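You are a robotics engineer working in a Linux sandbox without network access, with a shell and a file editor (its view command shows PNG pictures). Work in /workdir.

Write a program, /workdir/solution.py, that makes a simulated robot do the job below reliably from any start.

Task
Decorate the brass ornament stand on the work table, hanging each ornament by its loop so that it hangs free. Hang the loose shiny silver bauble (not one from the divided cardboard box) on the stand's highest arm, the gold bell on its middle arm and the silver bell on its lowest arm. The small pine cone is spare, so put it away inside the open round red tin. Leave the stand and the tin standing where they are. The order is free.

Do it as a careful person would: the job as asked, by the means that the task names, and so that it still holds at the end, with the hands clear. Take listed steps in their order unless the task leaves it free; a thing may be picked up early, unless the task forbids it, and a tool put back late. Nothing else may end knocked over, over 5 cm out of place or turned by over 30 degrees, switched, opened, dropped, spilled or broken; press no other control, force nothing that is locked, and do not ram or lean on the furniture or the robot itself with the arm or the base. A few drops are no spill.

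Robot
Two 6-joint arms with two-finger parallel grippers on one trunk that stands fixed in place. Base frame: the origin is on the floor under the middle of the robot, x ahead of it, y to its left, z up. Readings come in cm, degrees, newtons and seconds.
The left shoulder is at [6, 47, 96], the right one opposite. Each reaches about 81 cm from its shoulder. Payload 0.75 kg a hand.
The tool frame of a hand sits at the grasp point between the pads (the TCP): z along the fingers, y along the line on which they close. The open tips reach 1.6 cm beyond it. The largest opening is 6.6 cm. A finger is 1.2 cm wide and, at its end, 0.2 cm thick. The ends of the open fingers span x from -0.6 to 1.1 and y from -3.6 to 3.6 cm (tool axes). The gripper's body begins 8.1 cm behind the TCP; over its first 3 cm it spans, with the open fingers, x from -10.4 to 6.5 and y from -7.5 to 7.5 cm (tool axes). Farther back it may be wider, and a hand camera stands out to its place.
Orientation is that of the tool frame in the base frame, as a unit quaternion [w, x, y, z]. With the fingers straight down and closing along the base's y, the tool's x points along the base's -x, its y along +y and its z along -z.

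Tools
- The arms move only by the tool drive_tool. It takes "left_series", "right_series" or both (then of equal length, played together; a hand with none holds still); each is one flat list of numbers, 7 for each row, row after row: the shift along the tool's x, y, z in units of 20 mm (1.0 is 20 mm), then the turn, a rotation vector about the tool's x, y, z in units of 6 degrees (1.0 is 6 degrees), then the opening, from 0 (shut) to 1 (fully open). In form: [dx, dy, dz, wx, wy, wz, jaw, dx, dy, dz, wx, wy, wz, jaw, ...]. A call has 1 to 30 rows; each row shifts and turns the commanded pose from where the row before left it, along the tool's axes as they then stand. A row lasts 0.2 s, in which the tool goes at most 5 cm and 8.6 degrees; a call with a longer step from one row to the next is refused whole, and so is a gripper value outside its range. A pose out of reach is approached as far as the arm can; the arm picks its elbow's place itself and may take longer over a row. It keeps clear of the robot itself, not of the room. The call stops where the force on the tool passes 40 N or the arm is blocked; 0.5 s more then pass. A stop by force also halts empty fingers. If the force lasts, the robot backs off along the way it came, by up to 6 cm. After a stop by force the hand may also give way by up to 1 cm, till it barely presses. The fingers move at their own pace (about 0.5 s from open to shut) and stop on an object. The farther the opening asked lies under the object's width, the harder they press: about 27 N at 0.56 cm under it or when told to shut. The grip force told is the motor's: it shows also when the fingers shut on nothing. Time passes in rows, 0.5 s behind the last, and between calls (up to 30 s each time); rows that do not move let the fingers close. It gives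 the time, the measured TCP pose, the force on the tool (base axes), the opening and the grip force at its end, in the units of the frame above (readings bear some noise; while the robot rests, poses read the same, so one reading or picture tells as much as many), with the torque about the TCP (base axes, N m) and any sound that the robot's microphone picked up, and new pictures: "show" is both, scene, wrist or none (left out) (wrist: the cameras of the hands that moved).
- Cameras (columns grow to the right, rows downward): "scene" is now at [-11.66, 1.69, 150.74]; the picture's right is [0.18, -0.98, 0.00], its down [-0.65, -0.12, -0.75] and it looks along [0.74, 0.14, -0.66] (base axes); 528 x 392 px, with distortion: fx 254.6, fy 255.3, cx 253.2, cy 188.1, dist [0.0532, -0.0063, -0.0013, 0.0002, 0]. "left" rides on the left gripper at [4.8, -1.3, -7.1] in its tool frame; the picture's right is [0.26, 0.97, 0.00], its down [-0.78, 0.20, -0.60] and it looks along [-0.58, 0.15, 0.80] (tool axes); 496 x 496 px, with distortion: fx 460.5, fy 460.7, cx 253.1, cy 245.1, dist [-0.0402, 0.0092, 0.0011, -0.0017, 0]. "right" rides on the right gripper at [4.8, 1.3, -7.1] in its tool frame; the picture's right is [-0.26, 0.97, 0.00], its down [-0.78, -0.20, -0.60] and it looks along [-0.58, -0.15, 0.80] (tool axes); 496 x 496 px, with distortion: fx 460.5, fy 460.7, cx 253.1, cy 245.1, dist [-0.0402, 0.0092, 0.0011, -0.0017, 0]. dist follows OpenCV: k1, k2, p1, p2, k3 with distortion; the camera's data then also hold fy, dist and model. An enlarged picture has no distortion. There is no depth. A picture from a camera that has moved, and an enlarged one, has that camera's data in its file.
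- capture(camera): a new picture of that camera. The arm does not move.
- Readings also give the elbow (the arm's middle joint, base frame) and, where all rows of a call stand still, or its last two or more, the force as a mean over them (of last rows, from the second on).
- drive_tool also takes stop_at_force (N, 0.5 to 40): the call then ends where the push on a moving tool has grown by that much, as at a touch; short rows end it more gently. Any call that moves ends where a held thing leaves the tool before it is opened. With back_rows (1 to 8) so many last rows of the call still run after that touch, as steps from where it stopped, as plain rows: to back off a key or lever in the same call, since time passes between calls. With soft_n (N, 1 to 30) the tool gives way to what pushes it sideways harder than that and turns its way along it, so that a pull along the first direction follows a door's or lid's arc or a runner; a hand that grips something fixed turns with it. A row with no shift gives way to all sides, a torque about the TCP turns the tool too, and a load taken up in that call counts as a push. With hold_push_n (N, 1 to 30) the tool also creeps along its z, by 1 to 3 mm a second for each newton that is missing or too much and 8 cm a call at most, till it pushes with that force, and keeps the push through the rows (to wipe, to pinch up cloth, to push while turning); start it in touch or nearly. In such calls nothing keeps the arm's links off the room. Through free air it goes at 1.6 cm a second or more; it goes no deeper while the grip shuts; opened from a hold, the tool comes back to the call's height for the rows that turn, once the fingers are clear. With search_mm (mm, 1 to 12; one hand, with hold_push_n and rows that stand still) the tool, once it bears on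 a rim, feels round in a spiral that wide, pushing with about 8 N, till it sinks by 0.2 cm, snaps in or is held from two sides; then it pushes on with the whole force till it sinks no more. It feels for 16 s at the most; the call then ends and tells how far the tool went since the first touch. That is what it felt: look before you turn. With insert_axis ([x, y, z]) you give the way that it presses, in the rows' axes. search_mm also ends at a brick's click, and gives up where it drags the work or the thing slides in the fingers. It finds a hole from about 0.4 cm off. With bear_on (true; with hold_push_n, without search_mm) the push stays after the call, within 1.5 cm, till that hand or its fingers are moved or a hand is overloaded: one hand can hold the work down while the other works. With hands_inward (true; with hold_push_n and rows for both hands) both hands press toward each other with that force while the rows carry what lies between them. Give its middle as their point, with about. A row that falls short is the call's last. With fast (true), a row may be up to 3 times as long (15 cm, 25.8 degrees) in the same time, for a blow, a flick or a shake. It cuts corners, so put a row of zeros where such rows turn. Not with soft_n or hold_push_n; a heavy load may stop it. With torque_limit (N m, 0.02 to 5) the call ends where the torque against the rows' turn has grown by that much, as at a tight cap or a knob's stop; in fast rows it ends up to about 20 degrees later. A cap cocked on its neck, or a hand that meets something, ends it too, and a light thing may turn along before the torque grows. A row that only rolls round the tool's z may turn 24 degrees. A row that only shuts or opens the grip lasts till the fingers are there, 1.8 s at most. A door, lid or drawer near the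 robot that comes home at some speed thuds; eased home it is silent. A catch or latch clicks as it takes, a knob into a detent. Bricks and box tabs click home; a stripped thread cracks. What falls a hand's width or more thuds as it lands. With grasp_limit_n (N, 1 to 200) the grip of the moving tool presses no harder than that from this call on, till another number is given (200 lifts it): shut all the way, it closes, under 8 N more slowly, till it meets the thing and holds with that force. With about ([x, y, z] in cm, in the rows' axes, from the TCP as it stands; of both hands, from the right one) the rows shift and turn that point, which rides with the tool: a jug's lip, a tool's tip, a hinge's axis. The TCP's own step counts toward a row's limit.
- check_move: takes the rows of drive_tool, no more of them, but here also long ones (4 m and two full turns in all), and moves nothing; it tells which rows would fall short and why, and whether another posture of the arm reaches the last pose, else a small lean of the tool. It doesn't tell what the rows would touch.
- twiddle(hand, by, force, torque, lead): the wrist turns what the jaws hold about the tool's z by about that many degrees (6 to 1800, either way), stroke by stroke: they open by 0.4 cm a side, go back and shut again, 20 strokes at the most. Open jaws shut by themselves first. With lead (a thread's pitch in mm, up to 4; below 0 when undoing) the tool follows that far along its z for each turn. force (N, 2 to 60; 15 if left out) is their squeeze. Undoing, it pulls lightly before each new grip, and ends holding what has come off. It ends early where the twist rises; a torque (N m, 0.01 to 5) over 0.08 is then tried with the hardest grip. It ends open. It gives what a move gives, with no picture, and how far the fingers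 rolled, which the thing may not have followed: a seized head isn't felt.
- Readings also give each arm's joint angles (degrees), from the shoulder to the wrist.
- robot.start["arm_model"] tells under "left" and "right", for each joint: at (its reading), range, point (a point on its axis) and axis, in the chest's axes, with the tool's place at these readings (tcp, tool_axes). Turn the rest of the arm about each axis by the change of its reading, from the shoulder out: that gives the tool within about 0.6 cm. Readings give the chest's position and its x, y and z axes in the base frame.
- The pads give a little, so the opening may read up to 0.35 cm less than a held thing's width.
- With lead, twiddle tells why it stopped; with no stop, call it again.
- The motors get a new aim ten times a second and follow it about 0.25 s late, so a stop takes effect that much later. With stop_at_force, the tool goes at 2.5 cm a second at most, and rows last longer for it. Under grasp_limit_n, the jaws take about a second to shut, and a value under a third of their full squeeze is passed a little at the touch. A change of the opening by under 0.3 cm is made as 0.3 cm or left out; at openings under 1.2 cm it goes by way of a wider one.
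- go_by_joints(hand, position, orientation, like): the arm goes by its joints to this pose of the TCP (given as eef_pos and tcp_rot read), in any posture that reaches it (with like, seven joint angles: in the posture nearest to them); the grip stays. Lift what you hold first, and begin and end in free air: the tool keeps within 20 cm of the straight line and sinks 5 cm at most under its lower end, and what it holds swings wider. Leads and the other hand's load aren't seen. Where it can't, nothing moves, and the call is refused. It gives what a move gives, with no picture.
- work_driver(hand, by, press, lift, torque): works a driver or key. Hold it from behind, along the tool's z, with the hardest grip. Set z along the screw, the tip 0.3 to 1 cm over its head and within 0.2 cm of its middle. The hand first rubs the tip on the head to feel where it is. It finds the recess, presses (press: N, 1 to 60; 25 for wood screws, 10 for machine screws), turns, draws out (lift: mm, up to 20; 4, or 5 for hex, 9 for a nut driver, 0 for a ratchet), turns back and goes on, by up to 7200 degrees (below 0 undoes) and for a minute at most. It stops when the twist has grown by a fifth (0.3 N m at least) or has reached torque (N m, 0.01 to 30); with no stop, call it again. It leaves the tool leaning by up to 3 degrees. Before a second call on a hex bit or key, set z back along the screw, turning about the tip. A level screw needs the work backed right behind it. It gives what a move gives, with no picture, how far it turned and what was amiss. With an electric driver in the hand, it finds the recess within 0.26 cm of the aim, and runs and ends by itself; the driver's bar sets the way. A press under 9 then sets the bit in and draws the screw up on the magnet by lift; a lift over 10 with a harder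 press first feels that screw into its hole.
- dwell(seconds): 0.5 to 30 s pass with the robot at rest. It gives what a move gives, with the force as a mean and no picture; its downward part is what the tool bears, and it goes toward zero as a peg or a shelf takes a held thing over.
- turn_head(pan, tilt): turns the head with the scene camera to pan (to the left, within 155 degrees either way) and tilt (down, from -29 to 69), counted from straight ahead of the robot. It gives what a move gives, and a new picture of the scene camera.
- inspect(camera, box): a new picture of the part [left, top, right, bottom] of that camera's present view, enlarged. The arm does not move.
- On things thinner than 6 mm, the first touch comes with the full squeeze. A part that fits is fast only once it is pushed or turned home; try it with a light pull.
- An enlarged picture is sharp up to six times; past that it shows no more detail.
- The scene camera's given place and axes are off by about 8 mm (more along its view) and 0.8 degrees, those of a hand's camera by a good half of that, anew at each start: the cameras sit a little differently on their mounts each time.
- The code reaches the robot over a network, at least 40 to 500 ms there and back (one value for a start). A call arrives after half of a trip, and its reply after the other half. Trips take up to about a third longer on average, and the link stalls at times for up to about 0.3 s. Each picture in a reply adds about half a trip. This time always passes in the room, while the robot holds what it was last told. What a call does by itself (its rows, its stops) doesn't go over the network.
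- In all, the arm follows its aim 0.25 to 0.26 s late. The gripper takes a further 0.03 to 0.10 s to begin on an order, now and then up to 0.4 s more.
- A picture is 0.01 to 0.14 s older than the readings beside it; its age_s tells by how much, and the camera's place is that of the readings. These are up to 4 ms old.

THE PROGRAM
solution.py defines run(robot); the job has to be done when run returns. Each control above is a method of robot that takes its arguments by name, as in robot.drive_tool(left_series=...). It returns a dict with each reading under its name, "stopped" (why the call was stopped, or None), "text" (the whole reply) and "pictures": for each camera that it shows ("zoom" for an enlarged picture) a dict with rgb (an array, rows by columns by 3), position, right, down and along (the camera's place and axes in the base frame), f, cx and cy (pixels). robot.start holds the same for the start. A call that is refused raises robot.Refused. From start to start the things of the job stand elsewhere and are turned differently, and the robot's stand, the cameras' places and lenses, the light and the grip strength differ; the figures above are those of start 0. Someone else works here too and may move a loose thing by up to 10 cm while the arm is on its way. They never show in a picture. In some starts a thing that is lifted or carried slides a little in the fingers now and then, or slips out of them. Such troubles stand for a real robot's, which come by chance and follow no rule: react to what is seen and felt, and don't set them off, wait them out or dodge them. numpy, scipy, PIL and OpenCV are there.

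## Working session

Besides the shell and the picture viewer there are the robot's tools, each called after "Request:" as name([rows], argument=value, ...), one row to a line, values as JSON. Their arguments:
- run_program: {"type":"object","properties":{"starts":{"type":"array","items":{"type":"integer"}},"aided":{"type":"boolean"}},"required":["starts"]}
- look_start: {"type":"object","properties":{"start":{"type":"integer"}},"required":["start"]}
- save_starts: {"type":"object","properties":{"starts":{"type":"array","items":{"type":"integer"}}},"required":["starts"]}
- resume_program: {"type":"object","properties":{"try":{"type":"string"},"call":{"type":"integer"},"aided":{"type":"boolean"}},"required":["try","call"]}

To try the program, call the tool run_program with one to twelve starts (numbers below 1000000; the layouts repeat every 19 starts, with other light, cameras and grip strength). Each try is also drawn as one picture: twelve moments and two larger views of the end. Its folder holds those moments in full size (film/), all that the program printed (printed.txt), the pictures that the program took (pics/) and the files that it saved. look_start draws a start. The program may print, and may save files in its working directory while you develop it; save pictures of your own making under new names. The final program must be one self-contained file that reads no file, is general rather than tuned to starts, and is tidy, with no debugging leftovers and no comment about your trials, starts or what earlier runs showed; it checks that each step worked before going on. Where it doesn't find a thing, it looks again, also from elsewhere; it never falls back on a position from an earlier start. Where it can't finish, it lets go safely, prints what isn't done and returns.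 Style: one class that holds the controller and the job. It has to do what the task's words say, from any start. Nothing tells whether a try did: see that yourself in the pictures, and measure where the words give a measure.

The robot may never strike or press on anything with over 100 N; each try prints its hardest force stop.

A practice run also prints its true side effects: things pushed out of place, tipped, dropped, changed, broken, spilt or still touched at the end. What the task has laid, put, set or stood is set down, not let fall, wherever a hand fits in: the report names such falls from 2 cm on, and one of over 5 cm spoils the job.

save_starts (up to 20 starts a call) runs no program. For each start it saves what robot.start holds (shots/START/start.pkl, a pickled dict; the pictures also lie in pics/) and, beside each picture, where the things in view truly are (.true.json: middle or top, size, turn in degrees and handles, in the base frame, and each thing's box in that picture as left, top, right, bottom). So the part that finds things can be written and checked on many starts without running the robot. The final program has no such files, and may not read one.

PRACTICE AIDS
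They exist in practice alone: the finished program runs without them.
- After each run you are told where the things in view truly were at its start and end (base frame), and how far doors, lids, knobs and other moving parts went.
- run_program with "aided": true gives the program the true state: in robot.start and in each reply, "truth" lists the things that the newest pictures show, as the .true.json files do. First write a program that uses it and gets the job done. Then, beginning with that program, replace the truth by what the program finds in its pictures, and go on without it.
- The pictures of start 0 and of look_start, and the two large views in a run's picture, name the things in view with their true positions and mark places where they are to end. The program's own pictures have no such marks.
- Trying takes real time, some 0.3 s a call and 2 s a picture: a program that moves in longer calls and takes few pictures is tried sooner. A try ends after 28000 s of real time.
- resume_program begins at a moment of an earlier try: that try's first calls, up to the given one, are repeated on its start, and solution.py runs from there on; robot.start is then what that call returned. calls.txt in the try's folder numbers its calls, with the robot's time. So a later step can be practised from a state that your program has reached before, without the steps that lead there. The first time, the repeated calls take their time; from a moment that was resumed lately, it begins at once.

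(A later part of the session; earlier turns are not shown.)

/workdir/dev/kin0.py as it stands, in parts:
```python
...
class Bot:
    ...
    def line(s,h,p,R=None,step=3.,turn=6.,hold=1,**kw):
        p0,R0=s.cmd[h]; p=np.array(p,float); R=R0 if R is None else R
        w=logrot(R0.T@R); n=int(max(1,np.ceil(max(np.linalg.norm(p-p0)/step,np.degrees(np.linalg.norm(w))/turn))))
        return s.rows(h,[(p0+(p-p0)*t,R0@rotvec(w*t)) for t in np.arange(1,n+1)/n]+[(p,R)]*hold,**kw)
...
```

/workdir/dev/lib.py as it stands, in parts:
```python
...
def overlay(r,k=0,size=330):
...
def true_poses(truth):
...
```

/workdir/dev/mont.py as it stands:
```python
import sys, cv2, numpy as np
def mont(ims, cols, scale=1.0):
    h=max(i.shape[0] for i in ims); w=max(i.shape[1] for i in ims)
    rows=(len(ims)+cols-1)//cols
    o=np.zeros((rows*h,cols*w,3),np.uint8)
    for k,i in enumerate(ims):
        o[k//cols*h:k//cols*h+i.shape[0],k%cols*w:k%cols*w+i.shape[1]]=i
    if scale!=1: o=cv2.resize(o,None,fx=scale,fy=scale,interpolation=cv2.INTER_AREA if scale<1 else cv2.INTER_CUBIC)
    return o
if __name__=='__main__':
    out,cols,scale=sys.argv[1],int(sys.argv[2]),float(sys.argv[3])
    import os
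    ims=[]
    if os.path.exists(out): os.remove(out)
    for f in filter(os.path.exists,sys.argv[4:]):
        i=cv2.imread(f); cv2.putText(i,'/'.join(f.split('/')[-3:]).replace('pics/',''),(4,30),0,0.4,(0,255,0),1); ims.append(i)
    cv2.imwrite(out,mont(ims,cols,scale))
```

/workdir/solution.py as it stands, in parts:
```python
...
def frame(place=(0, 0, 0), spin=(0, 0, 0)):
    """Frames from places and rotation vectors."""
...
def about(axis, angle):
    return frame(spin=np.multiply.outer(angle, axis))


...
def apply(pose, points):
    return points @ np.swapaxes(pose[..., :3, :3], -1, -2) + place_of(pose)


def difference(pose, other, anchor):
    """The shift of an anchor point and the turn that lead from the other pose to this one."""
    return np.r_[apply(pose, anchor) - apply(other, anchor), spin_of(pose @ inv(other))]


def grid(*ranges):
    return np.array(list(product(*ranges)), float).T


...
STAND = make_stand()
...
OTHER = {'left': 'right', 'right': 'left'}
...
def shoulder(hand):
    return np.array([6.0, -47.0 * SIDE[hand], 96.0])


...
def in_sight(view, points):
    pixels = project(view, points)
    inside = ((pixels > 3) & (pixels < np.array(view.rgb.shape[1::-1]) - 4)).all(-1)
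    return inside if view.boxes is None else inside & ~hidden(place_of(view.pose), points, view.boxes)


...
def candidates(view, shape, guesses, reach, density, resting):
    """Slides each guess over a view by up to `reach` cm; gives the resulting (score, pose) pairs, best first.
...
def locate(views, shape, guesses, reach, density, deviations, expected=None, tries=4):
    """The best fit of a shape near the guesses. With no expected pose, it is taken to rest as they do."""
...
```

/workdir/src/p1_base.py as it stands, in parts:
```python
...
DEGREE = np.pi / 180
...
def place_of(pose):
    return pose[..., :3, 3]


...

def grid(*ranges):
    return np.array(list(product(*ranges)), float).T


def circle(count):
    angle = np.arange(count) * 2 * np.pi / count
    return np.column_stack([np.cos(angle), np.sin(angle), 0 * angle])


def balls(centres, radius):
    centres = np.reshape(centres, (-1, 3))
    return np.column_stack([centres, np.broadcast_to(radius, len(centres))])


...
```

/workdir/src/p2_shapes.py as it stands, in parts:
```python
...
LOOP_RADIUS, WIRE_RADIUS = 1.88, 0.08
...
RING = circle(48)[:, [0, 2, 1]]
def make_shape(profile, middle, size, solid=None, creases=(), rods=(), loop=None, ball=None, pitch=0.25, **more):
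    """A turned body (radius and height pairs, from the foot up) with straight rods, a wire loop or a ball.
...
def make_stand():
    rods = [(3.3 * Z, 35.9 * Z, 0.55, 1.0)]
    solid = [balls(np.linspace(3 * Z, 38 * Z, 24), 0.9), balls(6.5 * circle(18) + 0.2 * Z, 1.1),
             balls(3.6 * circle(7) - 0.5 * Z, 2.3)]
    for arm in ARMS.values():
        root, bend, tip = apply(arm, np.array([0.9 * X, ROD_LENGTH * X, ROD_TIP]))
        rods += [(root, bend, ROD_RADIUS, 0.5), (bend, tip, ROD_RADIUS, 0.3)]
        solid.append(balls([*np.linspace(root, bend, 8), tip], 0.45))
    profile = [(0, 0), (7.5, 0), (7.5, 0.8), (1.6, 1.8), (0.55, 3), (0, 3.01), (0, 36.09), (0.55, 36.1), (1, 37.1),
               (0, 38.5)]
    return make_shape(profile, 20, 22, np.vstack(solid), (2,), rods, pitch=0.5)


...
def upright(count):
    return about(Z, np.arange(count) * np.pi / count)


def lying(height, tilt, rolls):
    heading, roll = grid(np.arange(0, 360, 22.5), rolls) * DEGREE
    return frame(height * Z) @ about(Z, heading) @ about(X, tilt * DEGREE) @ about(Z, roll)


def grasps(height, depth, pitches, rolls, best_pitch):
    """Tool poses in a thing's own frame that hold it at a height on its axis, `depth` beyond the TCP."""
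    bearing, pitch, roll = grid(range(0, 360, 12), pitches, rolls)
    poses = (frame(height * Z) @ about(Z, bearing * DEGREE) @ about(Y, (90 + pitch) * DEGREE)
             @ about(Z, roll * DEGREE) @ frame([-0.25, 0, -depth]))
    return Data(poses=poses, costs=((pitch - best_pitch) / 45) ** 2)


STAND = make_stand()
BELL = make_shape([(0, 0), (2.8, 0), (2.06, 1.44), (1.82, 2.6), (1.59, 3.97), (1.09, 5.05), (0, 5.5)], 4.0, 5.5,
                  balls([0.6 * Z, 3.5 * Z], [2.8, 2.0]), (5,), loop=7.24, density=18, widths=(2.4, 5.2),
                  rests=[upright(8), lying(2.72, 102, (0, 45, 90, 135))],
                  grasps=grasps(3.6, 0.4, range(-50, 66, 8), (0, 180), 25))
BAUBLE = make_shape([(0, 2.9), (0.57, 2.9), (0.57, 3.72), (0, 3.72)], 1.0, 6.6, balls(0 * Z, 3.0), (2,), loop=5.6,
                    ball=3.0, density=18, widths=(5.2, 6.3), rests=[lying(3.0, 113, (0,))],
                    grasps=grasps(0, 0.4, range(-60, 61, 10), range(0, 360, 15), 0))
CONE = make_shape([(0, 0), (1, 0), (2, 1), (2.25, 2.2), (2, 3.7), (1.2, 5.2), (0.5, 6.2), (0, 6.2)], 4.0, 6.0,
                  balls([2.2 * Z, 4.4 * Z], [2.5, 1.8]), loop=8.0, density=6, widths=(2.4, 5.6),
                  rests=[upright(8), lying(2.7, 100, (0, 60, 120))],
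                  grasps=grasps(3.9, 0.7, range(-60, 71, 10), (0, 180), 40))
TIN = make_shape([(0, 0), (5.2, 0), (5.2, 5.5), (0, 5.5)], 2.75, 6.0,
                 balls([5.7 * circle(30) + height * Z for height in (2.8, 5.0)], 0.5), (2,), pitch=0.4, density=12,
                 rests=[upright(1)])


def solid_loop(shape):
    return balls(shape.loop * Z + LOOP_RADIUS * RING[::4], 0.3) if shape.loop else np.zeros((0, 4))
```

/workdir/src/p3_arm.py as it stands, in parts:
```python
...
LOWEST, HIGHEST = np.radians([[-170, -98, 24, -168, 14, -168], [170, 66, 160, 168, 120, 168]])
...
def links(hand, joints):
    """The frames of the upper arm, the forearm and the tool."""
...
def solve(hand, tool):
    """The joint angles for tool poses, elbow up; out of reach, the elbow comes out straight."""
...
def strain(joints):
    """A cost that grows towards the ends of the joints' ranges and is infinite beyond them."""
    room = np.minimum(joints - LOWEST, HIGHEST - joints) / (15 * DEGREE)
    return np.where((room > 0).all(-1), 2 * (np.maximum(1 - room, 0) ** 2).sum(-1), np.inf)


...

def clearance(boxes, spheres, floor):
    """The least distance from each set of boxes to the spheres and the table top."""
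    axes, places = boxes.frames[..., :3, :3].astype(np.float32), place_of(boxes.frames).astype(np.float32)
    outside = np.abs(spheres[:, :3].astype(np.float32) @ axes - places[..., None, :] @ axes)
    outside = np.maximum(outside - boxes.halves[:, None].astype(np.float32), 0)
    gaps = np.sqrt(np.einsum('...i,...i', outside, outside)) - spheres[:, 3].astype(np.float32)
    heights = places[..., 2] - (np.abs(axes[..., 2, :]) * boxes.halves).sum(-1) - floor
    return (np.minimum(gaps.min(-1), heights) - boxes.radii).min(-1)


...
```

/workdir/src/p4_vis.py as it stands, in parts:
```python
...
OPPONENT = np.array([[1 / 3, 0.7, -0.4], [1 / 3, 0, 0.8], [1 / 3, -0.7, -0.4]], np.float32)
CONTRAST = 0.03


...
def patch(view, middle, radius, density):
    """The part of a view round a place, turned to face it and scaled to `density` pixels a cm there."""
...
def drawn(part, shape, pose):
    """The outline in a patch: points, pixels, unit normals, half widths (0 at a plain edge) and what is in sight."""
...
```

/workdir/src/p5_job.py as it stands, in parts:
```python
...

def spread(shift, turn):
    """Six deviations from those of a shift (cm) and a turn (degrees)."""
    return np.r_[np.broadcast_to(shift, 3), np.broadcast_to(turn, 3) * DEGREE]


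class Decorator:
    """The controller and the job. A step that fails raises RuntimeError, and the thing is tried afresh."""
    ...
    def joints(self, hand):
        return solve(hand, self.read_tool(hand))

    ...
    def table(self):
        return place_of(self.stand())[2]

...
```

View /workdir/v/a.png

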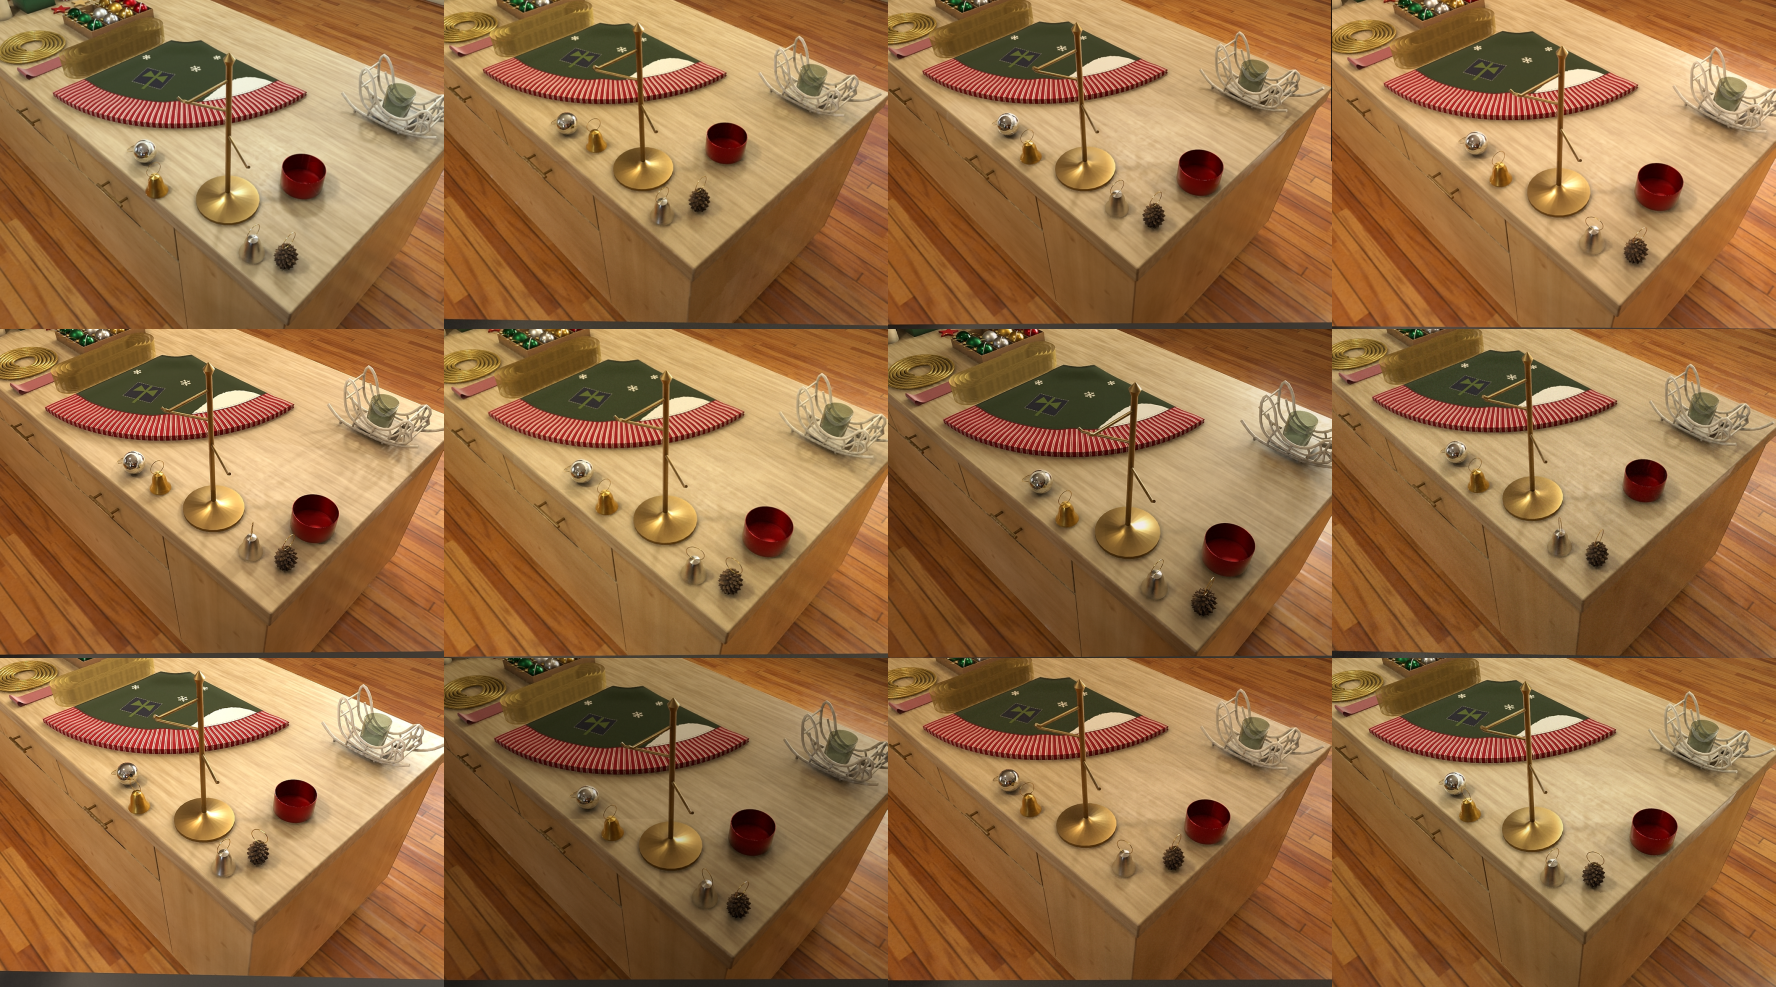

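```bash
cd /workdir; tail -1 runs/007_start0/log.txt; tail -1 runs/007_start8/log.txt; stat -c '%y %n' solution.py runs/008_start*/mosaic.pkl runs/008_start*/film.png | cut -c12-19,36- | sort | tr '\n' ' '
cat > dev/s2.py <<'E'
exec(open('dev/lib.py').read())
def load(s,run='008'):
    r=pickle.load(open(f'runs/{run}_start{s}/mosaic.pkl','rb')); v=r['view']; v.rgb=cv2.imdecode(v.rgb,1); return v,true_poses(r['truth'])
CELL=8
def cells(height):
    x,y=grid(range(24,90,CELL),range(-48,49,CELL)); p=np.column_stack([x,y,height+0*x])
    return p[np.min([norm(p-shoulder(h),axis=1) for h in OTHER],0)<88]
def search(view,shape,rests,places,density,keep,dev):
    places=places[in_sight(view,places)]
    hits=[candidates(view,shape,frame(p)@rests,0.6*CELL,density/2,True)[0] for p in places]
    hits.sort(key=lambda h:-h[0]); out=[]
    for sc,pose in hits:
        m=apply(pose,shape.middle)
        if all(norm(m-apply(o.pose,shape.middle))>3 for o in out):
            g=frame(m-apply(rests,shape.middle))@rests
            r=locate([view],shape,g,1,density,dev,tries=2); r.coarse=sc; out.append(r)
            if len(out)==keep: break
    return sorted(out,key=lambda r:-r.score)
if __name__=='__main__':
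  for s in range(12):
    v,T=load(s); t=time.time()
    R=search(v,STAND,about(Z,np.arange(12)*np.pi/6),cells(76),8,3,np.r_[3,3,1,.02,.02,.3])
    print(s,'%.1fs'%(time.time()-t),[('%.2f %.2f %.2f'%(r.coarse,r.score,r.share)) for r in R],difference(R[0].pose,T['stand'],0*Z)*[1,1,1,57,57,57])
E
timeout 500 python3 dev/s2.py
```

```text
 425.4 c183 end real 713 cpu 26
 119.5 c52 end real 205 cpu 8
00:00:00 runs/008_start0/film.png 00:00:00 runs/008_start1/film.png 00:00:00 runs/008_start10/film.png 00:00:00 runs/008_start11/film.png 00:00:00 runs/008_start2/film.png 00:00:00 runs/008_start3/film.png 00:00:00 runs/008_start4/film.png 00:00:00 runs/008_start5/film.png 00:00:00 runs/008_start6/film.png 00:00:00 runs/008_start7/film.png 00:00:00 runs/008_start8/film.png 00:00:00 runs/008_start9/film.png 14:47:19 solution.py 14:49:37 runs/008_start10/mosaic.pkl 14:49:40 runs/008_start9/mosaic.pkl 14:49:41 runs/008_start5/mosaic.pkl 14:49:44 runs/008_start2/mosaic.pkl 14:50:44 runs/008_start8/mosaic.pkl 14:50:51 runs/008_start3/mosaic.pkl 14:50:53 runs/008_start4/mosaic.pkl 14:50:53 runs/008_start6/mosaic.pkl 14:51:52 runs/008_start1/mosaic.pkl 14:51:53 runs/008_start7/mosaic.pkl 14:51:56 runs/008_start0/mosaic.pkl 14:51:58 runs/008_start11/mosaic.pkl 0 6.8s ['0.45 0.68 0.67', '0.22 0.38 0.37', '0.18 0.29 0.29'] [ -2.12   0.1   -0.68  -0.07  -0.7  -18.41]
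1 7.0s ['0.45 0.77 0.76', '0.19 0.34 0.34', '0.17 0.27 0.28'] [ 1.19  0.03 -0.56  0.4   0.6   9.16]
2 7.4s ['0.46 0.79 0.78', '0.20 0.36 0.35', '0.18 0.35 0.35'] [  1.4    0.5   -0.64  -0.24  -0.66 -14.48]
3 7.5s ['0.44 0.77 0.76', '0.22 0.33 0.32', '0.18 0.32 0.31'] [  0.72   0.31  -0.86  -0.02  -0.56 108.3 ]
4 7.2s ['0.43 0.74 0.73', '0.20 0.70 0.70', '0.19 0.35 0.34'] [  1.18  -0.13  -0.52  -0.48   0.29 105.92]
5 7.4s ['0.45 0.77 0.75', '0.21 0.33 0.33', '0.18 0.32 0.32'] [  0.52   1.62  -0.06   0.03  -0.39 107.03]
6 7.1s ['0.41 0.81 0.80', '0.25 0.68 0.69', '0.18 0.29 0.29'] [  0.32   0.9   -0.27  -0.13  -0.42 104.64]
7 7.8s ['0.45 0.80 0.79', '0.21 0.40 0.39', '0.15 0.34 0.34'] [  1.04  -0.36  -0.52   0.38  -0.4  -15.89]
8 8.0s ['0.45 0.79 0.78', '0.18 0.36 0.35', '0.18 0.25 0.26'] [  2.12  -1.28   1.05   0.18  -1.06 -13.86]
9 8.3s ['0.43 0.76 0.75', '0.21 0.36 0.35', '0.17 0.26 0.27'] [  1.7    0.34  -0.32   0.43  -0.9  -16.24]
10 7.9s ['0.45 0.81 0.80', '0.21 0.39 0.38', '0.16 0.28 0.28'] [ 1.29  0.23 -0.03  0.06 -0.05  8.1 ]
11 8.4s ['0.44 0.81 0.80', '0.21 0.35 0.35', '0.18 0.30 0.30'] [  0.01  -0.39  -0.11  -0.03  -0.54 -15.39]
```

```bash
cd /workdir && cat > dev/s3.py <<'E'
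exec(open('dev/s2.py').read().split("if __name__")[0])
def search(view,shape,rests,places,density,keep,dev):
    places=places[in_sight(view,places)]
    hits=[candidates(view,shape,frame(p)@rests[::4],0.6*CELL,max(density/2.5,4),True)[0] for p in places]
    hits.sort(key=lambda h:-h[0]); out=[]
    for sc,pose in hits:
        m=apply(pose,shape.middle)
        if all(norm(m-apply(o.pose,shape.middle))>3 for o in out):
            for _ in range(2):
                g=frame((m-apply(rests,shape.middle))*[1,1,0]+places[0]*Z)@rests
                r=locate([view],shape,g,0.8,density,dev,tries=3); m=apply(r.pose,shape.middle)
            r.coarse=sc; out.append(r)
            if len(out)==keep: break
    return sorted(out,key=lambda r:-r.score)
def tint(found):
    part=found.parts[0]; px=drawn(part,found.shape,found.pose); body=px[1][px[3]==0]
    mask=np.zeros(part.clear.shape,np.uint8); cv2.fillConvexPoly(mask,cv2.convexHull(body.round().astype(np.int32)),1)
    d=part.f/norm(place_of(found.pose)-place_of(part.pose))
    inner=cv2.distanceTransform(mask,cv2.DIST_L2,3)>0.3*d; o=cv2.distanceTransform(1-mask,cv2.DIST_L2,3); ring=(o>0.7*d)&(o<3*d)
    return np.median(part.tones[inner],0)-np.median(part.tones[ring],0)
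if __name__=='__main__':
  ims=[]
  for s in map(int,sys.argv[1:]):
    v,T=load(s); t=time.time()
    r=search(v,STAND,about(Z,np.arange(60)*np.pi/30),cells(76)[:],8,1,np.r_[3,3,1,.02,.02,.3])[0]
    print(s,'%.1fs'%(time.time()-t),'%.2f'%r.share,difference(r.pose,T['stand'],0*Z)*[1,1,1,57,57,57]); z=r.pose[2,3]; C=r.pose@inv(T['stand'])
    for n,S,keep in(('bell',BELL,5),('bauble',BAUBLE,3),('cone',CONE,4),('tin',TIN,2)):
        t=time.time(); R=search(v,S,S.rests[0],cells(z),min(S.density,10),keep,np.r_[3,3,.3,.02,.02,.5] if S is not BAUBLE else np.r_[3,3,.3,.17,.17,.17]); o=[]
        for r in R:
            k=min(T,key=lambda k:norm(place_of(C@T[k])-place_of(r.pose))); e=norm(place_of(C@T[k])-place_of(r.pose))
            o.append('%s %.2f/%.2f w%.2f %s'%(k[:4]+k[-3:]+'%.1f'%e if e<4 else '-',r.coarse,r.score,r.wire_share,tint(r).round(2) if e<4 or r.score>.4 else ''))
        print('   ',n,'%.0fs'%(time.time()-t),' | '.join(o))
E
(timeout 550 python3 dev/s3.py 0 1 3 > /tmp/a.txt &  timeout 550 python3 dev/s3.py 6 8 9 > /tmp/b.txt; wait); cat /tmp/a.txt /tmp/b.txt
```

```text
0 9.9s 0.84 [-1.11  0.08 -1.5  -0.14  1.07 -0.63]
    bell 3s goldell0.2 0.26/0.67 w0.72 [-0.71  0.48  0.11] | pineone1.1 0.22/0.51 w0.79 [-0.9   0.02 -0.03] | - 0.23/0.49 w0.50 [-0.38  0.23 -0.17] | - 0.24/0.36 w0.50  | - 0.23/0.31 w0.35 
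    bauble 3s silvble0.5 0.29/0.78 w0.74 [-0.23 -0.09 -0.03] | - 0.31/0.44 w0.40 [-1.64  0.45 -0.41] | pineone2.9 0.32/0.29 w0.16 [-0.84  0.01 -0.03]
    cone 3s pineone0.5 0.29/0.77 w0.60 [-0.9   0.03 -0.03] | stanand3.4 0.25/0.57 w0.93 [-0.24  0.1   0.01] | - 0.24/0.52 w0.38 [-0.27  0.14 -0.11] | - 0.28/0.47 w0.56 [-0.19  0.07  0.01]
    tin 1s tintin0.6 0.54/0.66 w0.00 [-1.51  0.62 -0.45] | - 0.30/0.31 w0.00 
1 9.0s 0.86 [ 1.    0.02 -0.36  0.42  0.95 -1.09]
    bell 3s goldell0.1 0.30/0.76 w0.86 [-0.59  0.4   0.11] | silvell0.3 0.19/0.64 w0.64 [-0.33  0.03 -0.02] | pineone1.0 0.20/0.56 w0.83 [-0.92 -0.   -0.04] | - 0.19/0.36 w0.73  | - 0.22/0.31 w0.31 
    bauble 3s silvble0.3 0.33/0.74 w0.86 [-0.22 -0.11 -0.03] | - 0.31/0.39 w0.27  | pineone3.0 0.33/0.32 w0.27 [-0.86 -0.01 -0.04]
    cone 3s pineone0.3 0.29/0.82 w0.69 [-0.95  0.   -0.04] | - 0.23/0.58 w0.90 [-0.01  0.03  0.  ] | goldell1.6 0.27/0.54 w0.49 [-0.6   0.4   0.11] | - 0.21/0.43 w0.38 [ 0.02 -0.01 -0.  ]
    tin 1s tintin0.3 0.52/0.53 w0.00 [-1.44  0.52 -0.45] | - 0.26/0.34 w0.00 
3 9.1s 0.76 [-0.95  0.34  0.67  0.37 -0.99  0.16]
    bell 3s goldell0.4 0.28/0.69 w0.83 [-0.73  0.48  0.13] | pineone1.0 0.22/0.49 w0.73 [-0.82 -0.01 -0.03] | - 0.22/0.42 w0.44 [-0.37  0.14 -0.11] | - 0.23/0.35 w0.43  | stanand3.8 0.24/0.29 w0.32 [-0.21  0.11  0.01]
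    bauble 3s silvble0.9 0.30/0.75 w0.70 [-0.23 -0.08 -0.03] | - 0.29/0.42 w0.00 [-1.48  0.38 -0.43] | pineone3.9 0.31/0.33 w0.43 [-0.67 -0.01 -0.02]
    cone 3s pineone0.7 0.30/0.78 w0.57 [-0.86  0.   -0.04] | goldell1.2 0.25/0.54 w0.49 [-0.75  0.48  0.12] | - 0.24/0.53 w0.42 [-0.25  0.14 -0.12] | - 0.29/0.52 w0.65 [-0.21  0.08  0.  ]
    tin 2s tintin0.6 0.54/0.58 w0.00 [-1.41  0.57 -0.45] | - 0.25/0.44 w0.00 [-0.16  0.02  0.05]
6 10.0s 0.88 [0.08 0.9  0.01 0.1  0.13 0.11]
    bell 3s goldell0.4 0.27/0.83 w0.83 [-0.7   0.45  0.12] | pineone0.8 0.21/0.51 w0.64 [-0.71 -0.04 -0.04] | - 0.23/0.45 w0.34 [-0.35  0.27 -0.2 ] | - 0.28/0.35 w0.38  | - 0.22/0.33 w0.36 
    bauble 3s silvble0.2 0.29/0.80 w0.86 [-0.19 -0.1  -0.03] | goldell3.5 0.29/0.39 w0.00 [-0.66  0.41  0.1 ] | - 0.32/0.33 w0.12 
    cone 3s pineone0.1 0.25/0.75 w0.67 [-0.75 -0.03 -0.04] | stanand3.5 0.29/0.59 w0.85 [-0.14  0.03  0.  ] | - 0.25/0.53 w0.38 [-0.27  0.15 -0.11] | stanand3.5 0.24/0.30 w0.17 [-0.31  0.1   0.01]
    tin 1s tintin0.2 0.52/0.69 w0.00 [-1.26  0.46 -0.42] | - 0.19/0.46 w0.00 [-0.12  0.04 -0.12]
8 9.2s 0.87 [ 1.87 -1.29  1.29  0.08 -0.74 -0.74]
    bell 3s goldell0.7 0.26/0.65 w0.23 [-0.62  0.42  0.12] | pineone0.5 0.21/0.52 w0.84 [-0.91 -0.01 -0.04] | - 0.20/0.40 w0.79 [-0.52  0.19  0.03] | - 0.22/0.38 w0.64  | - 0.22/0.29 w0.38 
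    bauble 3s silvble0.7 0.34/0.81 w0.87 [-0.27 -0.1  -0.03] | - 0.34/0.42 w0.31 [-1.69  0.38 -0.42] | pineone3.5 0.34/0.34 w0.55 [-0.85 -0.01 -0.04]
    cone 3s pineone0.4 0.29/0.75 w0.74 [-0.92 -0.01 -0.04] | - 0.31/0.57 w0.92 [-0.03  0.03  0.  ] | goldell1.6 0.24/0.49 w0.29 [-0.63  0.42  0.12] | - 0.22/0.38 w0.36 
    tin 1s tintin0.6 0.52/0.84 w0.00 [-1.53  0.6  -0.46] | - 0.25/0.33 w0.00 
9 9.0s 0.85 [ 1.24  0.35  0.18  0.26 -0.2  -0.65]
    bell 3s goldell0.2 0.29/0.77 w0.87 [-0.66  0.42  0.1 ] | pineone0.9 0.19/0.50 w0.76 [-0.83 -0.05 -0.04] | - 0.21/0.49 w0.50 [-0.39  0.17 -0.13] | - 0.23/0.40 w0.65 [-0.04  0.01  0.  ] | - 0.26/0.33 w0.31 
    bauble 3s silvble0.2 0.29/0.75 w0.39 [-0.18 -0.09 -0.03] | - 0.27/0.46 w0.37 [-1.23  0.15 -0.32] | pineone3.2 0.30/0.28 w0.19 [-0.76 -0.03 -0.04]
    cone 3s pineone0.3 0.28/0.84 w0.75 [-0.86 -0.04 -0.04] | - 0.23/0.61 w0.58 [-0.22  0.13 -0.12] | stanand3.9 0.30/0.57 w0.84 [-0.14  0.02  0.  ] | goldell1.8 0.25/0.56 w0.41 [-0.66  0.41  0.09]
    tin 2s tintin0.8 0.51/0.73 w0.00 [-1.25  0.34 -0.38] | - 0.29/0.32 w0.00 
```

```bash
cd /workdir && cat > dev/s4.py <<'E'
exec(open('dev/s3.py').read().split("if __name__")[0])
for s in map(int,sys.argv[1:]):
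    v,T=load(s); r=locate([v],STAND,T['stand'][None],4,8,np.r_[3,3,1,.02,.02,.3]); z=r.pose[2,3]; C=r.pose@inv(T['stand']); P=C@T['silver bell']
    o=[]
    for den,step in((4,1),(6,1),(8,1)):
        t=time.time(); pl=cells(z); pl=pl[in_sight(v,pl)]
        hits=sorted([candidates(v,BELL,frame(p)@BELL.rests[0][::step],0.6*CELL,den,True)[0] for p in pl],key=lambda h:-h[0])
        k=[i for i,h in enumerate(hits) if norm(place_of(h[1])-place_of(P))<1.5]
        o.append('d%d rank %s sc %.2f (10th %.2f) %.0fs'%(den,k[:1],hits[k[0]][0] if k else 0,hits[10][0],time.time()-t))
    f=[locate([v],BELL,P@BELL.rests[0],1,d,np.r_[3,3,.3,.02,.02,.5]) for d in(8,10,14,18)]
    print(s,o,['%.2f w%.2f'%(r.score,r.wire_share) for r in f],tint(f[1]))
E
(timeout 550 python3 dev/s4.py 0 1 2 3 4 5 > /tmp/a.txt &  timeout 550 python3 dev/s4.py 6 7 8 9 10 11 > /tmp/b.txt; wait); cat /tmp/a.txt /tmp/b.txt
```

```text
Traceback (most recent call last):
Traceback (most recent call last):
  File "/workdir/dev/s4.py", line 1, in <module>
    exec(open('dev/s3.py').read().split("if __name__")[0])
    ~~~~^^^^^^^^^^^^^^^^^^^^^^^^^^^^^^^^^^^^^^^^^^^^^^^^^^
  File "<string>", line 1
    exec(open('dev/s2.py').read().split("
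                                        ^
SyntaxError: unterminated string literal (detected at line 1)
  File "/workdir/dev/s4.py", line 1, in <module>
    exec(open('dev/s3.py').read().split("if __name__")[0])
    ~~~~^^^^^^^^^^^^^^^^^^^^^^^^^^^^^^^^^^^^^^^^^^^^^^^^^^
  File "<string>", line 1
    exec(open('dev/s2.py').read().split("
                                        ^
SyntaxError: unterminated string literal (detected at line 1)
```

```bash
cd /workdir && sed -i '1s/.*/exec(open("dev\/s3.py").read().split("\\nif __name__")[0])/' dev/s4.py && (timeout 550 python3 dev/s4.py 0 1 2 3 4 5 > /tmp/a.txt &  timeout 550 python3 dev/s4.py 6 7 8 9 10 11 > /tmp/b.txt; wait); cat /tmp/a.txt /tmp/b.txt
```

```text
0 ['d4 rank [11] sc 0.21 (10th 0.21) 4s', 'd6 rank [4] sc 0.23 (10th 0.21) 4s', 'd8 rank [1] sc 0.26 (10th 0.20) 4s'] ['0.69 w0.66', '0.76 w0.70', '0.74 w0.76', '0.67 w0.75'] [-0.41  0.05 -0.01]
1 ['d4 rank [3] sc 0.22 (10th 0.19) 3s', 'd6 rank [2] sc 0.28 (10th 0.19) 4s', 'd8 rank [2] sc 0.29 (10th 0.17) 4s'] ['0.67 w0.61', '0.63 w0.63', '0.64 w0.72', '0.60 w0.73'] [-0.33  0.03 -0.02]
2 ['d4 rank [4] sc 0.24 (10th 0.19) 4s', 'd6 rank [4] sc 0.28 (10th 0.19) 4s', 'd8 rank [4] sc 0.31 (10th 0.18) 4s'] ['0.80 w0.79', '0.76 w0.80', '0.70 w0.81', '0.63 w0.78'] [-0.44  0.07  0.01]
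3 ['d4 rank [14] sc 0.20 (10th 0.22) 4s', 'd6 rank [5] sc 0.24 (10th 0.22) 4s', 'd8 rank [3] sc 0.27 (10th 0.19) 4s'] ['0.70 w0.79', '0.68 w0.80', '0.65 w0.85', '0.60 w0.83'] [-0.31  0.04  0.  ]
4 ['d4 rank [3] sc 0.25 (10th 0.20) 3s', 'd6 rank [2] sc 0.29 (10th 0.19) 3s', 'd8 rank [2] sc 0.31 (10th 0.18) 3s'] ['0.76 w0.75', '0.70 w0.63', '0.66 w0.55', '0.62 w0.55'] [-0.4   0.06  0.  ]
5 ['d4 rank [7] sc 0.22 (10th 0.22) 3s', 'd6 rank [2] sc 0.27 (10th 0.22) 4s', 'd8 rank [2] sc 0.30 (10th 0.20) 4s'] ['0.79 w0.85', '0.78 w0.83', '0.73 w0.87', '0.64 w0.86'] [-0.38  0.04 -0.01]
6 ['d4 rank [14] sc 0.19 (10th 0.21) 3s', 'd6 rank [7] sc 0.23 (10th 0.20) 3s', 'd8 rank [2] sc 0.25 (10th 0.20) 4s'] ['0.72 w0.72', '0.74 w0.77', '0.74 w0.86', '0.69 w0.83'] [-0.35  0.04 -0.01]
7 ['d4 rank [9] sc 0.22 (10th 0.22) 3s', 'd6 rank [4] sc 0.28 (10th 0.22) 4s', 'd8 rank [4] sc 0.29 (10th 0.21) 4s'] ['0.72 w0.73', '0.70 w0.74', '0.68 w0.72', '0.61 w0.70'] [-0.43  0.07 -0.  ]
8 ['d4 rank [6] sc 0.22 (10th 0.20) 4s', 'd6 rank [3] sc 0.28 (10th 0.20) 4s', 'd8 rank [3] sc 0.31 (10th 0.18) 4s'] ['0.69 w0.66', '0.72 w0.80', '0.72 w0.81', '0.68 w0.79'] [-0.33  0.04 -0.01]
9 ['d4 rank [7] sc 0.22 (10th 0.21) 4s', 'd6 rank [3] sc 0.27 (10th 0.20) 4s', 'd8 rank [3] sc 0.29 (10th 0.19) 4s'] ['0.64 w0.71', '0.64 w0.73', '0.64 w0.82', '0.59 w0.81'] [-0.3   0.03 -0.  ]
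10 ['d4 rank [4] sc 0.24 (10th 0.18) 3s', 'd6 rank [4] sc 0.29 (10th 0.18) 3s', 'd8 rank [4] sc 0.31 (10th 0.17) 3s'] ['0.77 w0.86', '0.75 w0.89', '0.72 w0.89', '0.69 w0.88'] [-0.35  0.03 -0.01]
11 ['d4 rank [3] sc 0.25 (10th 0.21) 3s', 'd6 rank [3] sc 0.29 (10th 0.21) 4s', 'd8 rank [2] sc 0.31 (10th 0.20) 4s'] ['0.77 w0.67', '0.78 w0.79', '0.73 w0.79', '0.63 w0.77'] [-0.43  0.07 -0.  ]
```

```bash
cd /workdir && cp -r src src_v1 && python3 - <<'E'
import re
def sub(path, old, new, count=1):
    s=open(path).read(); assert s.count(old)>=1, (path, old); open(path,'w').write(s.replace(old,new) if count==0 else s.replace(old,new,count))
# ---- base
sub('src/p1_base.py','''def grid(*ranges):''','''def spread(shift, turn):
    """Six deviations from those of a shift (cm) and a turn (degrees)."""
    return np.r_[np.broadcast_to(shift, 3), np.broadcast_to(turn, 3) * DEGREE]


def grid(*ranges):''')
# ---- shapes
s=open('src/p2_shapes.py').read()
s=s.replace("""    return make_shape(profile, 20, 22, np.vstack(solid), (2,), rods, pitch=0.5)""",
"""    return make_shape(profile, 20, 22, np.vstack(solid), (2,), rods, pitch=0.5, density=11,
                      rests=[about(Z, np.arange(0, 360, 6) * DEGREE)])""")
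s=s[:s.index('def lying(')]+'''def lying(height, tilt, rolls):
    roll, heading = grid(rolls, np.arange(0, 360, 22.5)) * DEGREE
    return frame(height * Z) @ about(Z, heading) @ about(X, tilt * DEGREE) @ about(Z, roll)


def grasps(holds, pitches, rolls, best_pitch):
    """Tool poses in a thing's own frame, with costs. A hold is a height on the thing's axis, the distance by which
    that point lies behind the TCP, and a cost."""
    hold, bearing, pitch, roll = grid(range(len(holds)), range(0, 360, 12), pitches, rolls)
    height, depth, cost = np.array(holds)[hold.astype(int)].T
    poses = (frame(np.outer(height, Z)) @ about(Z, bearing * DEGREE) @ about(Y, (90 + pitch) * DEGREE)
             @ about(Z, roll * DEGREE) @ frame(np.outer(depth, Z) - 0.25 * X))
    return Data(poses=poses, costs=cost + ((pitch - best_pitch) / 45) ** 2)


STAND = make_stand()
BELL = make_shape([(0, 0), (2.8, 0), (2.06, 1.44), (1.82, 2.6), (1.59, 3.97), (1.09, 5.05), (0, 5.5)], 4.0, 5.5,
                  balls([0.6 * Z, 3.5 * Z], [2.8, 2.0]), (5,), loop=7.24, density=18, widths=(2.4, 5.2),
                  rests=[upright(8), lying(2.72, 102, (0, 45, 90, 135))],
                  grasps=grasps([(3.1, 0.5, 0), (3.3, -0.2, 1.5)], range(-50, 66, 8), (0, 180), 25))
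BAUBLE = make_shape([(0, 2.9), (0.57, 2.9), (0.57, 3.72), (0, 3.72)], 1.0, 6.6, balls(0 * Z, 3.0), (2,), loop=5.6,
                    ball=3.0, density=18, widths=(4.8, 6.3), rests=[lying(3.0, 113, (0,)), lying(3.0, 103, (45, 90, 135))],
                    grasps=grasps([(0, 0.6, 0), (0, -0.2, 1.5)], range(-60, 61, 10), range(0, 360, 15), 0))
CONE = make_shape([(0, 0), (1, 0), (2, 1), (2.25, 2.2), (2, 3.7), (1.2, 5.2), (0.5, 6.2), (0, 6.2)], 4.0, 6.0,
                  balls([2.2 * Z, 4.4 * Z], [2.5, 1.8]), loop=8.0, density=6, widths=(2.4, 5.6),
                  rests=[upright(8), lying(2.7, 100, (0, 60, 120))],
                  grasps=grasps([(2.9, 0.1, 0), (3.9, -0.7, 3)], range(-60, 71, 10), (0, 180), 40))
TIN = make_shape([(0, 0), (5.2, 0), (5.2, 5.5), (0, 5.5)], 2.75, 6.0,
                 balls([5.7 * circle(30) + height * Z for height in (2.8, 5.0)], 0.5), (2,), pitch=0.4, density=12,
                 rests=[upright(1)])

# A thing's name, shape and arm, and the least and most that it is brighter, warmer and greener than the table.
THINGS = [('tin', TIN, None, [-3, 0.1, -2], [-0.4, 2, -0.22]),
          ('gold bell', BELL, 'middle', [-1.3, 0.2, -0.03], [0.3, 1.2, 0.4]),
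          ('silver bauble', BAUBLE, 'highest', [-0.8, -0.6, -0.15], [0.6, 0.12, 0.12]),
          ('silver bell', BELL, 'lowest', [-0.68, -0.5, -0.1], [0.5, 0.2, 0.1]),
          ('pine cone', CONE, None, [-1.8, -0.3, -0.16], [-0.52, 0.2, 0.08])]


def solid_loop(shape):
    return balls(shape.loop * Z + LOOP_RADIUS * RING[::4], 0.3) if shape.loop else np.zeros((0, 4))


def solid_of(shape):
    return np.vstack([shape.solid, solid_loop(shape)])


'''
open('src/p2_shapes.py','w').write(s)
# ---- arm
sub('src/p3_arm.py','''    """A cost that grows towards the ends of the joints' ranges and is infinite beyond them."""
    room = np.minimum(joints - LOWEST, HIGHEST - joints) / (15 * DEGREE)
    return np.where((room > 0).all(-1), 2 * (np.maximum(1 - room, 0) ** 2).sum(-1), np.inf)''','''    """A cost that grows towards the ends of the joints' ranges and is infinite beyond them. A stretched elbow costs
    too, since the joints' friction then reads as a large force."""
    room = np.minimum(joints - LOWEST, HIGHEST - joints) / (15 * DEGREE)
    stretch = np.maximum(58 - joints[..., 2] / DEGREE, 0) / 15
    return np.where((room > 0).all(-1), 2 * (np.maximum(1 - room, 0) ** 2).sum(-1) + 2 * stretch ** 2, np.inf)


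def straight_way(hand, start, goal, shares):
    """Postures between two others in which the wrist turns evenly while the TCP keeps near the straight line."""
    path, (first, last) = start + shares * (goal - start), place_of(links(hand, np.array([start, goal]))[2])
    for _ in range(8):
        tools = links(hand, path)[2]
        shifted = frame(0.5 * (first + shares * (last - first) - place_of(tools))) @ tools
        path[:, :3] = solve(hand, shifted)[:, :3]
    return path''')
sub('src/p3_arm.py','''def clearance(boxes, spheres, floor):
    """The least distance from each set of boxes to the spheres and the table top."""''','''def clearance(boxes, spheres):
    """For each set of boxes, its least distance to the spheres and its least height."""''')
sub('src/p3_arm.py','''    heights = places[..., 2] - (np.abs(axes[..., 2, :]) * boxes.halves).sum(-1) - floor
    return (np.minimum(gaps.min(-1), heights) - boxes.radii).min(-1)''','''    heights = places[..., 2] - (np.abs(axes[..., 2, :]) * boxes.halves).sum(-1)
    return (np.array([gaps.min(-1), heights]) - boxes.radii).min(-1)''')
# ---- vision
s=open('src/p4_vis.py').read().rstrip()+'''


def resting_deviations(pose):
    return spread([3, 3, 0.25], [1, 1, 30]) if pose[2, 2] > 0.9 else spread([3, 3, 0.5], 10)


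def resting_at(shape, rests, spot):
    """Resting poses, moved so that the shape's middle is above a spot on the table."""
    return frame(spot - apply(rests, shape.middle) * [1, 1, 0]) @ rests


def locate_resting(view, shape, spot, reach, density):
    """The best fit of a shape that rests near a spot in any of its ways; the first way is the most likely."""
    fits = [locate([view], shape, resting_at(shape, rests, spot), reach, density, resting_deviations(rests[0]), tries=3)
            for rests in shape.rests]
    return max(fits, key=lambda found: found.score + 0.04 * (found is fits[0]))


def tint(view, shape, pose):
    """By how much a shape's body is brighter, warmer and greener than what lies round it."""
    part = patch(view, apply(pose, shape.middle), shape.size + 3, 6)
    _, pixels, _, widths, _ = drawn(part, shape, pose)
    body = cv2.fillConvexPoly(0 * part.clear, cv2.convexHull(pixels[widths == 0].round().astype(np.int32)), 1)
    inside, outside = (cv2.distanceTransform(mask, cv2.DIST_L2, 3) for mask in (body, 1 - body))
    return np.median(part.tones[inside > 2], 0) - np.median(part.tones[outside > 4], 0)


def search(view, shape, spots, guesses, plausible):
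    """The best plausible fit of a resting shape within a cell's reach of the spots that are in sight, or None."""
    density, tried, fits = min(shape.density, 10), [], []
    hits = [hit for spot in spots[in_sight(view, spots + shape.middle / 2)]
            for hit in candidates(view, shape, resting_at(shape, guesses, spot), 0.6 * CELL, min(density, 8), True)[:1]]
    for _, pose in sorted(hits, key=lambda hit: -hit[0])[:30]:
        spot = np.r_[apply(pose, shape.middle)[:2], spots[0, 2]]
        if len(tried) < 4 and all(norm(spot - other) > 3 for other in tried) and plausible(pose):
            tried.append(spot)
            found = locate_resting(view, shape, spot, 2.5, density)
            if found.share > 0.5 and found.seen > 0.5 and plausible(found.pose):
                fits.append(found)
    return max(fits, key=lambda found: found.score, default=None)


'''
s=s.replace("CONTRAST = 0.03\n","CONTRAST, CELL = 0.03, 8\n")
open('src/p4_vis.py','w').write(s)
E
cat > dev/s5.py <<'E'
exec(open('dev/lib.py').read())
def cells(height):
    x,y=grid(range(24,90,CELL),range(-48,49,CELL)); p=np.column_stack([x,y,height+0*x])
    return p[np.min([norm(p-shoulder(h),axis=1) for h in OTHER],0)<86]
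for s in map(int,sys.argv[1:]):
    r=pickle.load(open(f'runs/008_start{s}/mosaic.pkl','rb')); v=r['view']; v.rgb=cv2.imdecode(v.rgb,1); T=true_poses(r['truth']); t=time.time()
    r=search(v,STAND,cells(76),STAND.rests[0][::15],lambda p:True)
    o=['%d %.0fs %.2f %s'%(s,time.time()-t,r.share,(difference(r.pose,T['stand'],0*Z)*[1,1,1,57,57,57])[[0,1,2,5]].round(1))]; z=r.pose[2,3]; C=r.pose@inv(T['stand'])
    for n,S,a,lo,hi in THINGS:
        t=time.time(); r=search(v,S,cells(z),S.rests[0],lambda p:(lambda c:((c>lo)&(c<hi)).all())(tint(v,S,p)))
        o.append(n[:3]+n[-3:]+(' NONE' if r is None else ' %.0fs %.2f e%.1f y%.0f z%.1f'%(time.time()-t,r.share,norm(place_of(C@T[n])-place_of(r.pose)),np.degrees(np.arccos(min(1,abs(r.pose[:3,1]@(C@T[n])[:3,1])))),r.pose[2,2])))
    print(' | '.join(o),flush=True)
E
(timeout 570 python3 dev/s5.py 0 1 2 3 4 5 > /tmp/a.txt &  timeout 570 python3 dev/s5.py 6 7 8 9 10 11 > /tmp/b.txt; wait); cat /tmp/a.txt /tmp/b.txt
```

```text
0 7s 0.72 [-2.7  0.1  0.   0. ] | tintin NONE | golell 5s 0.56 e0.4 y2 z1.0 | silble 7s 0.64 e0.5 y2 z-0.4 | silell 5s 0.70 e0.8 y0 z1.0 | pinone 4s 0.79 e0.9 y1 z1.0
1 7s 0.84 [ 0.9  0.  -0.3 -1.1] | tintin NONE | golell 5s 0.74 e0.1 y1 z1.0 | silble 6s 0.73 e0.6 y1 z-0.4 | silell 5s 0.61 e0.3 y1 z1.0 | pinone 4s 0.79 e0.4 y1 z1.0
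2 7s 0.84 [ 0.8  0.5  0.  -0.2] | tintin 2s 0.61 e0.6 y40 z1.0 | golell 5s 0.66 e0.3 y1 z1.0 | silble 6s 0.74 e0.3 y1 z-0.4 | silell 5s 0.75 e0.2 y1 z1.0 | pinone 4s 0.76 e0.4 y2 z1.0
3 7s 0.84 [ 0.5  0.3 -0.6 -0.1] | tintin 2s 0.55 e0.1 y88 z1.0 | golell 6s 0.73 e0.1 y0 z1.0 | silble 6s 0.73 e0.3 y0 z-0.4 | silell 5s 0.65 e0.2 y0 z1.0 | pinone 4s 0.75 e0.3 y0 z1.0
4 7s 0.86 [ 1.1 -0.1 -0.4 -0.5] | tintin 2s 0.82 e0.9 y49 z1.0 | golell 5s 0.72 e0.4 y1 z1.0 | silble 7s 0.77 e0.4 y0 z-0.4 | silell 5s 0.66 e0.1 y3 z1.0 | pinone 4s 0.78 e0.3 y0 z1.0
5 7s 0.86 [0.4 1.6 0.1 0.6] | tintin 2s 0.65 e0.3 y11 z1.0 | golell 6s 0.73 e0.1 y1 z1.0 | silble 7s 0.72 e0.2 y1 z-0.4 | silell 6s 0.76 e0.1 y1 z1.0 | pinone 4s 0.76 e0.1 y1 z1.0
6 7s 0.87 [0.1 0.9 0.  0.4] | tintin 2s 0.66 e0.1 y6 z1.0 | golell 5s 0.81 e0.3 y1 z1.0 | silble 7s 0.76 e0.3 y0 z-0.4 | silell 5s 0.71 e0.0 y1 z1.0 | pinone 4s 0.68 e0.1 y8 z1.0
7 7s 0.84 [ 0.6 -0.4 -0.1 -0.7] | tintin 2s 0.62 e0.1 y33 z1.0 | golell 5s 0.70 e0.1 y0 z1.0 | silble 6s 0.71 e0.3 y0 z-0.4 | silell 5s 0.68 e0.1 y0 z1.0 | pinone 3s 0.79 e0.1 y0 z1.0
8 7s 0.71 [  2.6  -1.3   0.5 -18.2] | tintin 2s 0.84 e7.1 y65 z1.0 | golell 5s 0.66 e5.0 y51 z1.0 | silble 6s 0.75 e7.6 y6 z-0.4 | silell 5s 0.67 e4.7 y17 z1.0 | pinone 4s 0.70 e5.3 y17 z1.0
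9 7s 0.87 [1.4 0.3 0.1 0. ] | tintin 2s 0.70 e0.3 y50 z1.0 | golell 6s 0.78 e0.2 y1 z1.0 | silble 6s 0.70 e0.1 y18 z-0.4 | silell 5s 0.61 e0.3 y0 z1.0 | pinone 4s 0.79 e0.2 y1 z1.0
10 7s 0.86 [ 1.3  0.2 -0.1  0.3] | tintin 2s 0.71 e0.4 y71 z1.0 | golell 5s 0.73 e0.1 y0 z1.0 | silble 7s 0.79 e0.7 y1 z-0.4 | silell 6s 0.74 e0.3 y0 z1.0 | pinone 4s 0.79 e0.1 y1 z1.0
11 7s 0.86 [-0.3 -0.4  0.2 -0.2] | tintin 2s 0.83 e0.6 y7 z1.0 | golell 5s 0.74 e0.5 y0 z1.0 | silble 7s 0.76 e0.2 y0 z-0.4 | silell 6s 0.77 e0.0 y1 z1.0 | pinone 4s 0.78 e0.2 y0 z1.0
```

```bash
cd /workdir && cat > dev/s6.py <<'E'
exec(open('dev/lib.py').read())
ims=[]
for s in (0,1,3,4):
    r=pickle.load(open(f'runs/008_start{s}/mosaic.pkl','rb')); v=r['view']; v.rgb=cv2.imdecode(v.rgb,1); T=true_poses(r['truth'])
    r=locate([v],STAND,T['stand'][None],4,8,np.r_[3,3,1,.02,.02,.3]); P=r.pose@inv(T['stand'])@T['tin']; P=frame(place_of(P))
    r=locate_resting(v,TIN,place_of(P),2.5,10); ims.append(overlay(r,0,400)); print(tint(v,TIN,r.pose),r.share,place_of(r.pose)-place_of(P))
cv2.imwrite('v/a.png',mont(ims,4))
E
python3 dev/s6.py
```

```text
[-1.52  0.62 -0.45] 0.6556327096909192 [ 0.48 -0.1  -0.38]
[-1.41  0.51 -0.45] 0.5672392780668791 [ 0.46 -0.01 -0.23]
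[-1.47  0.58 -0.46] 0.6948487909895533 [ 0.46 -0.23 -0.34]
[-1.42  0.55 -0.45] 0.7986981306021023 [ 0.54 -0.21 -0.37]
```

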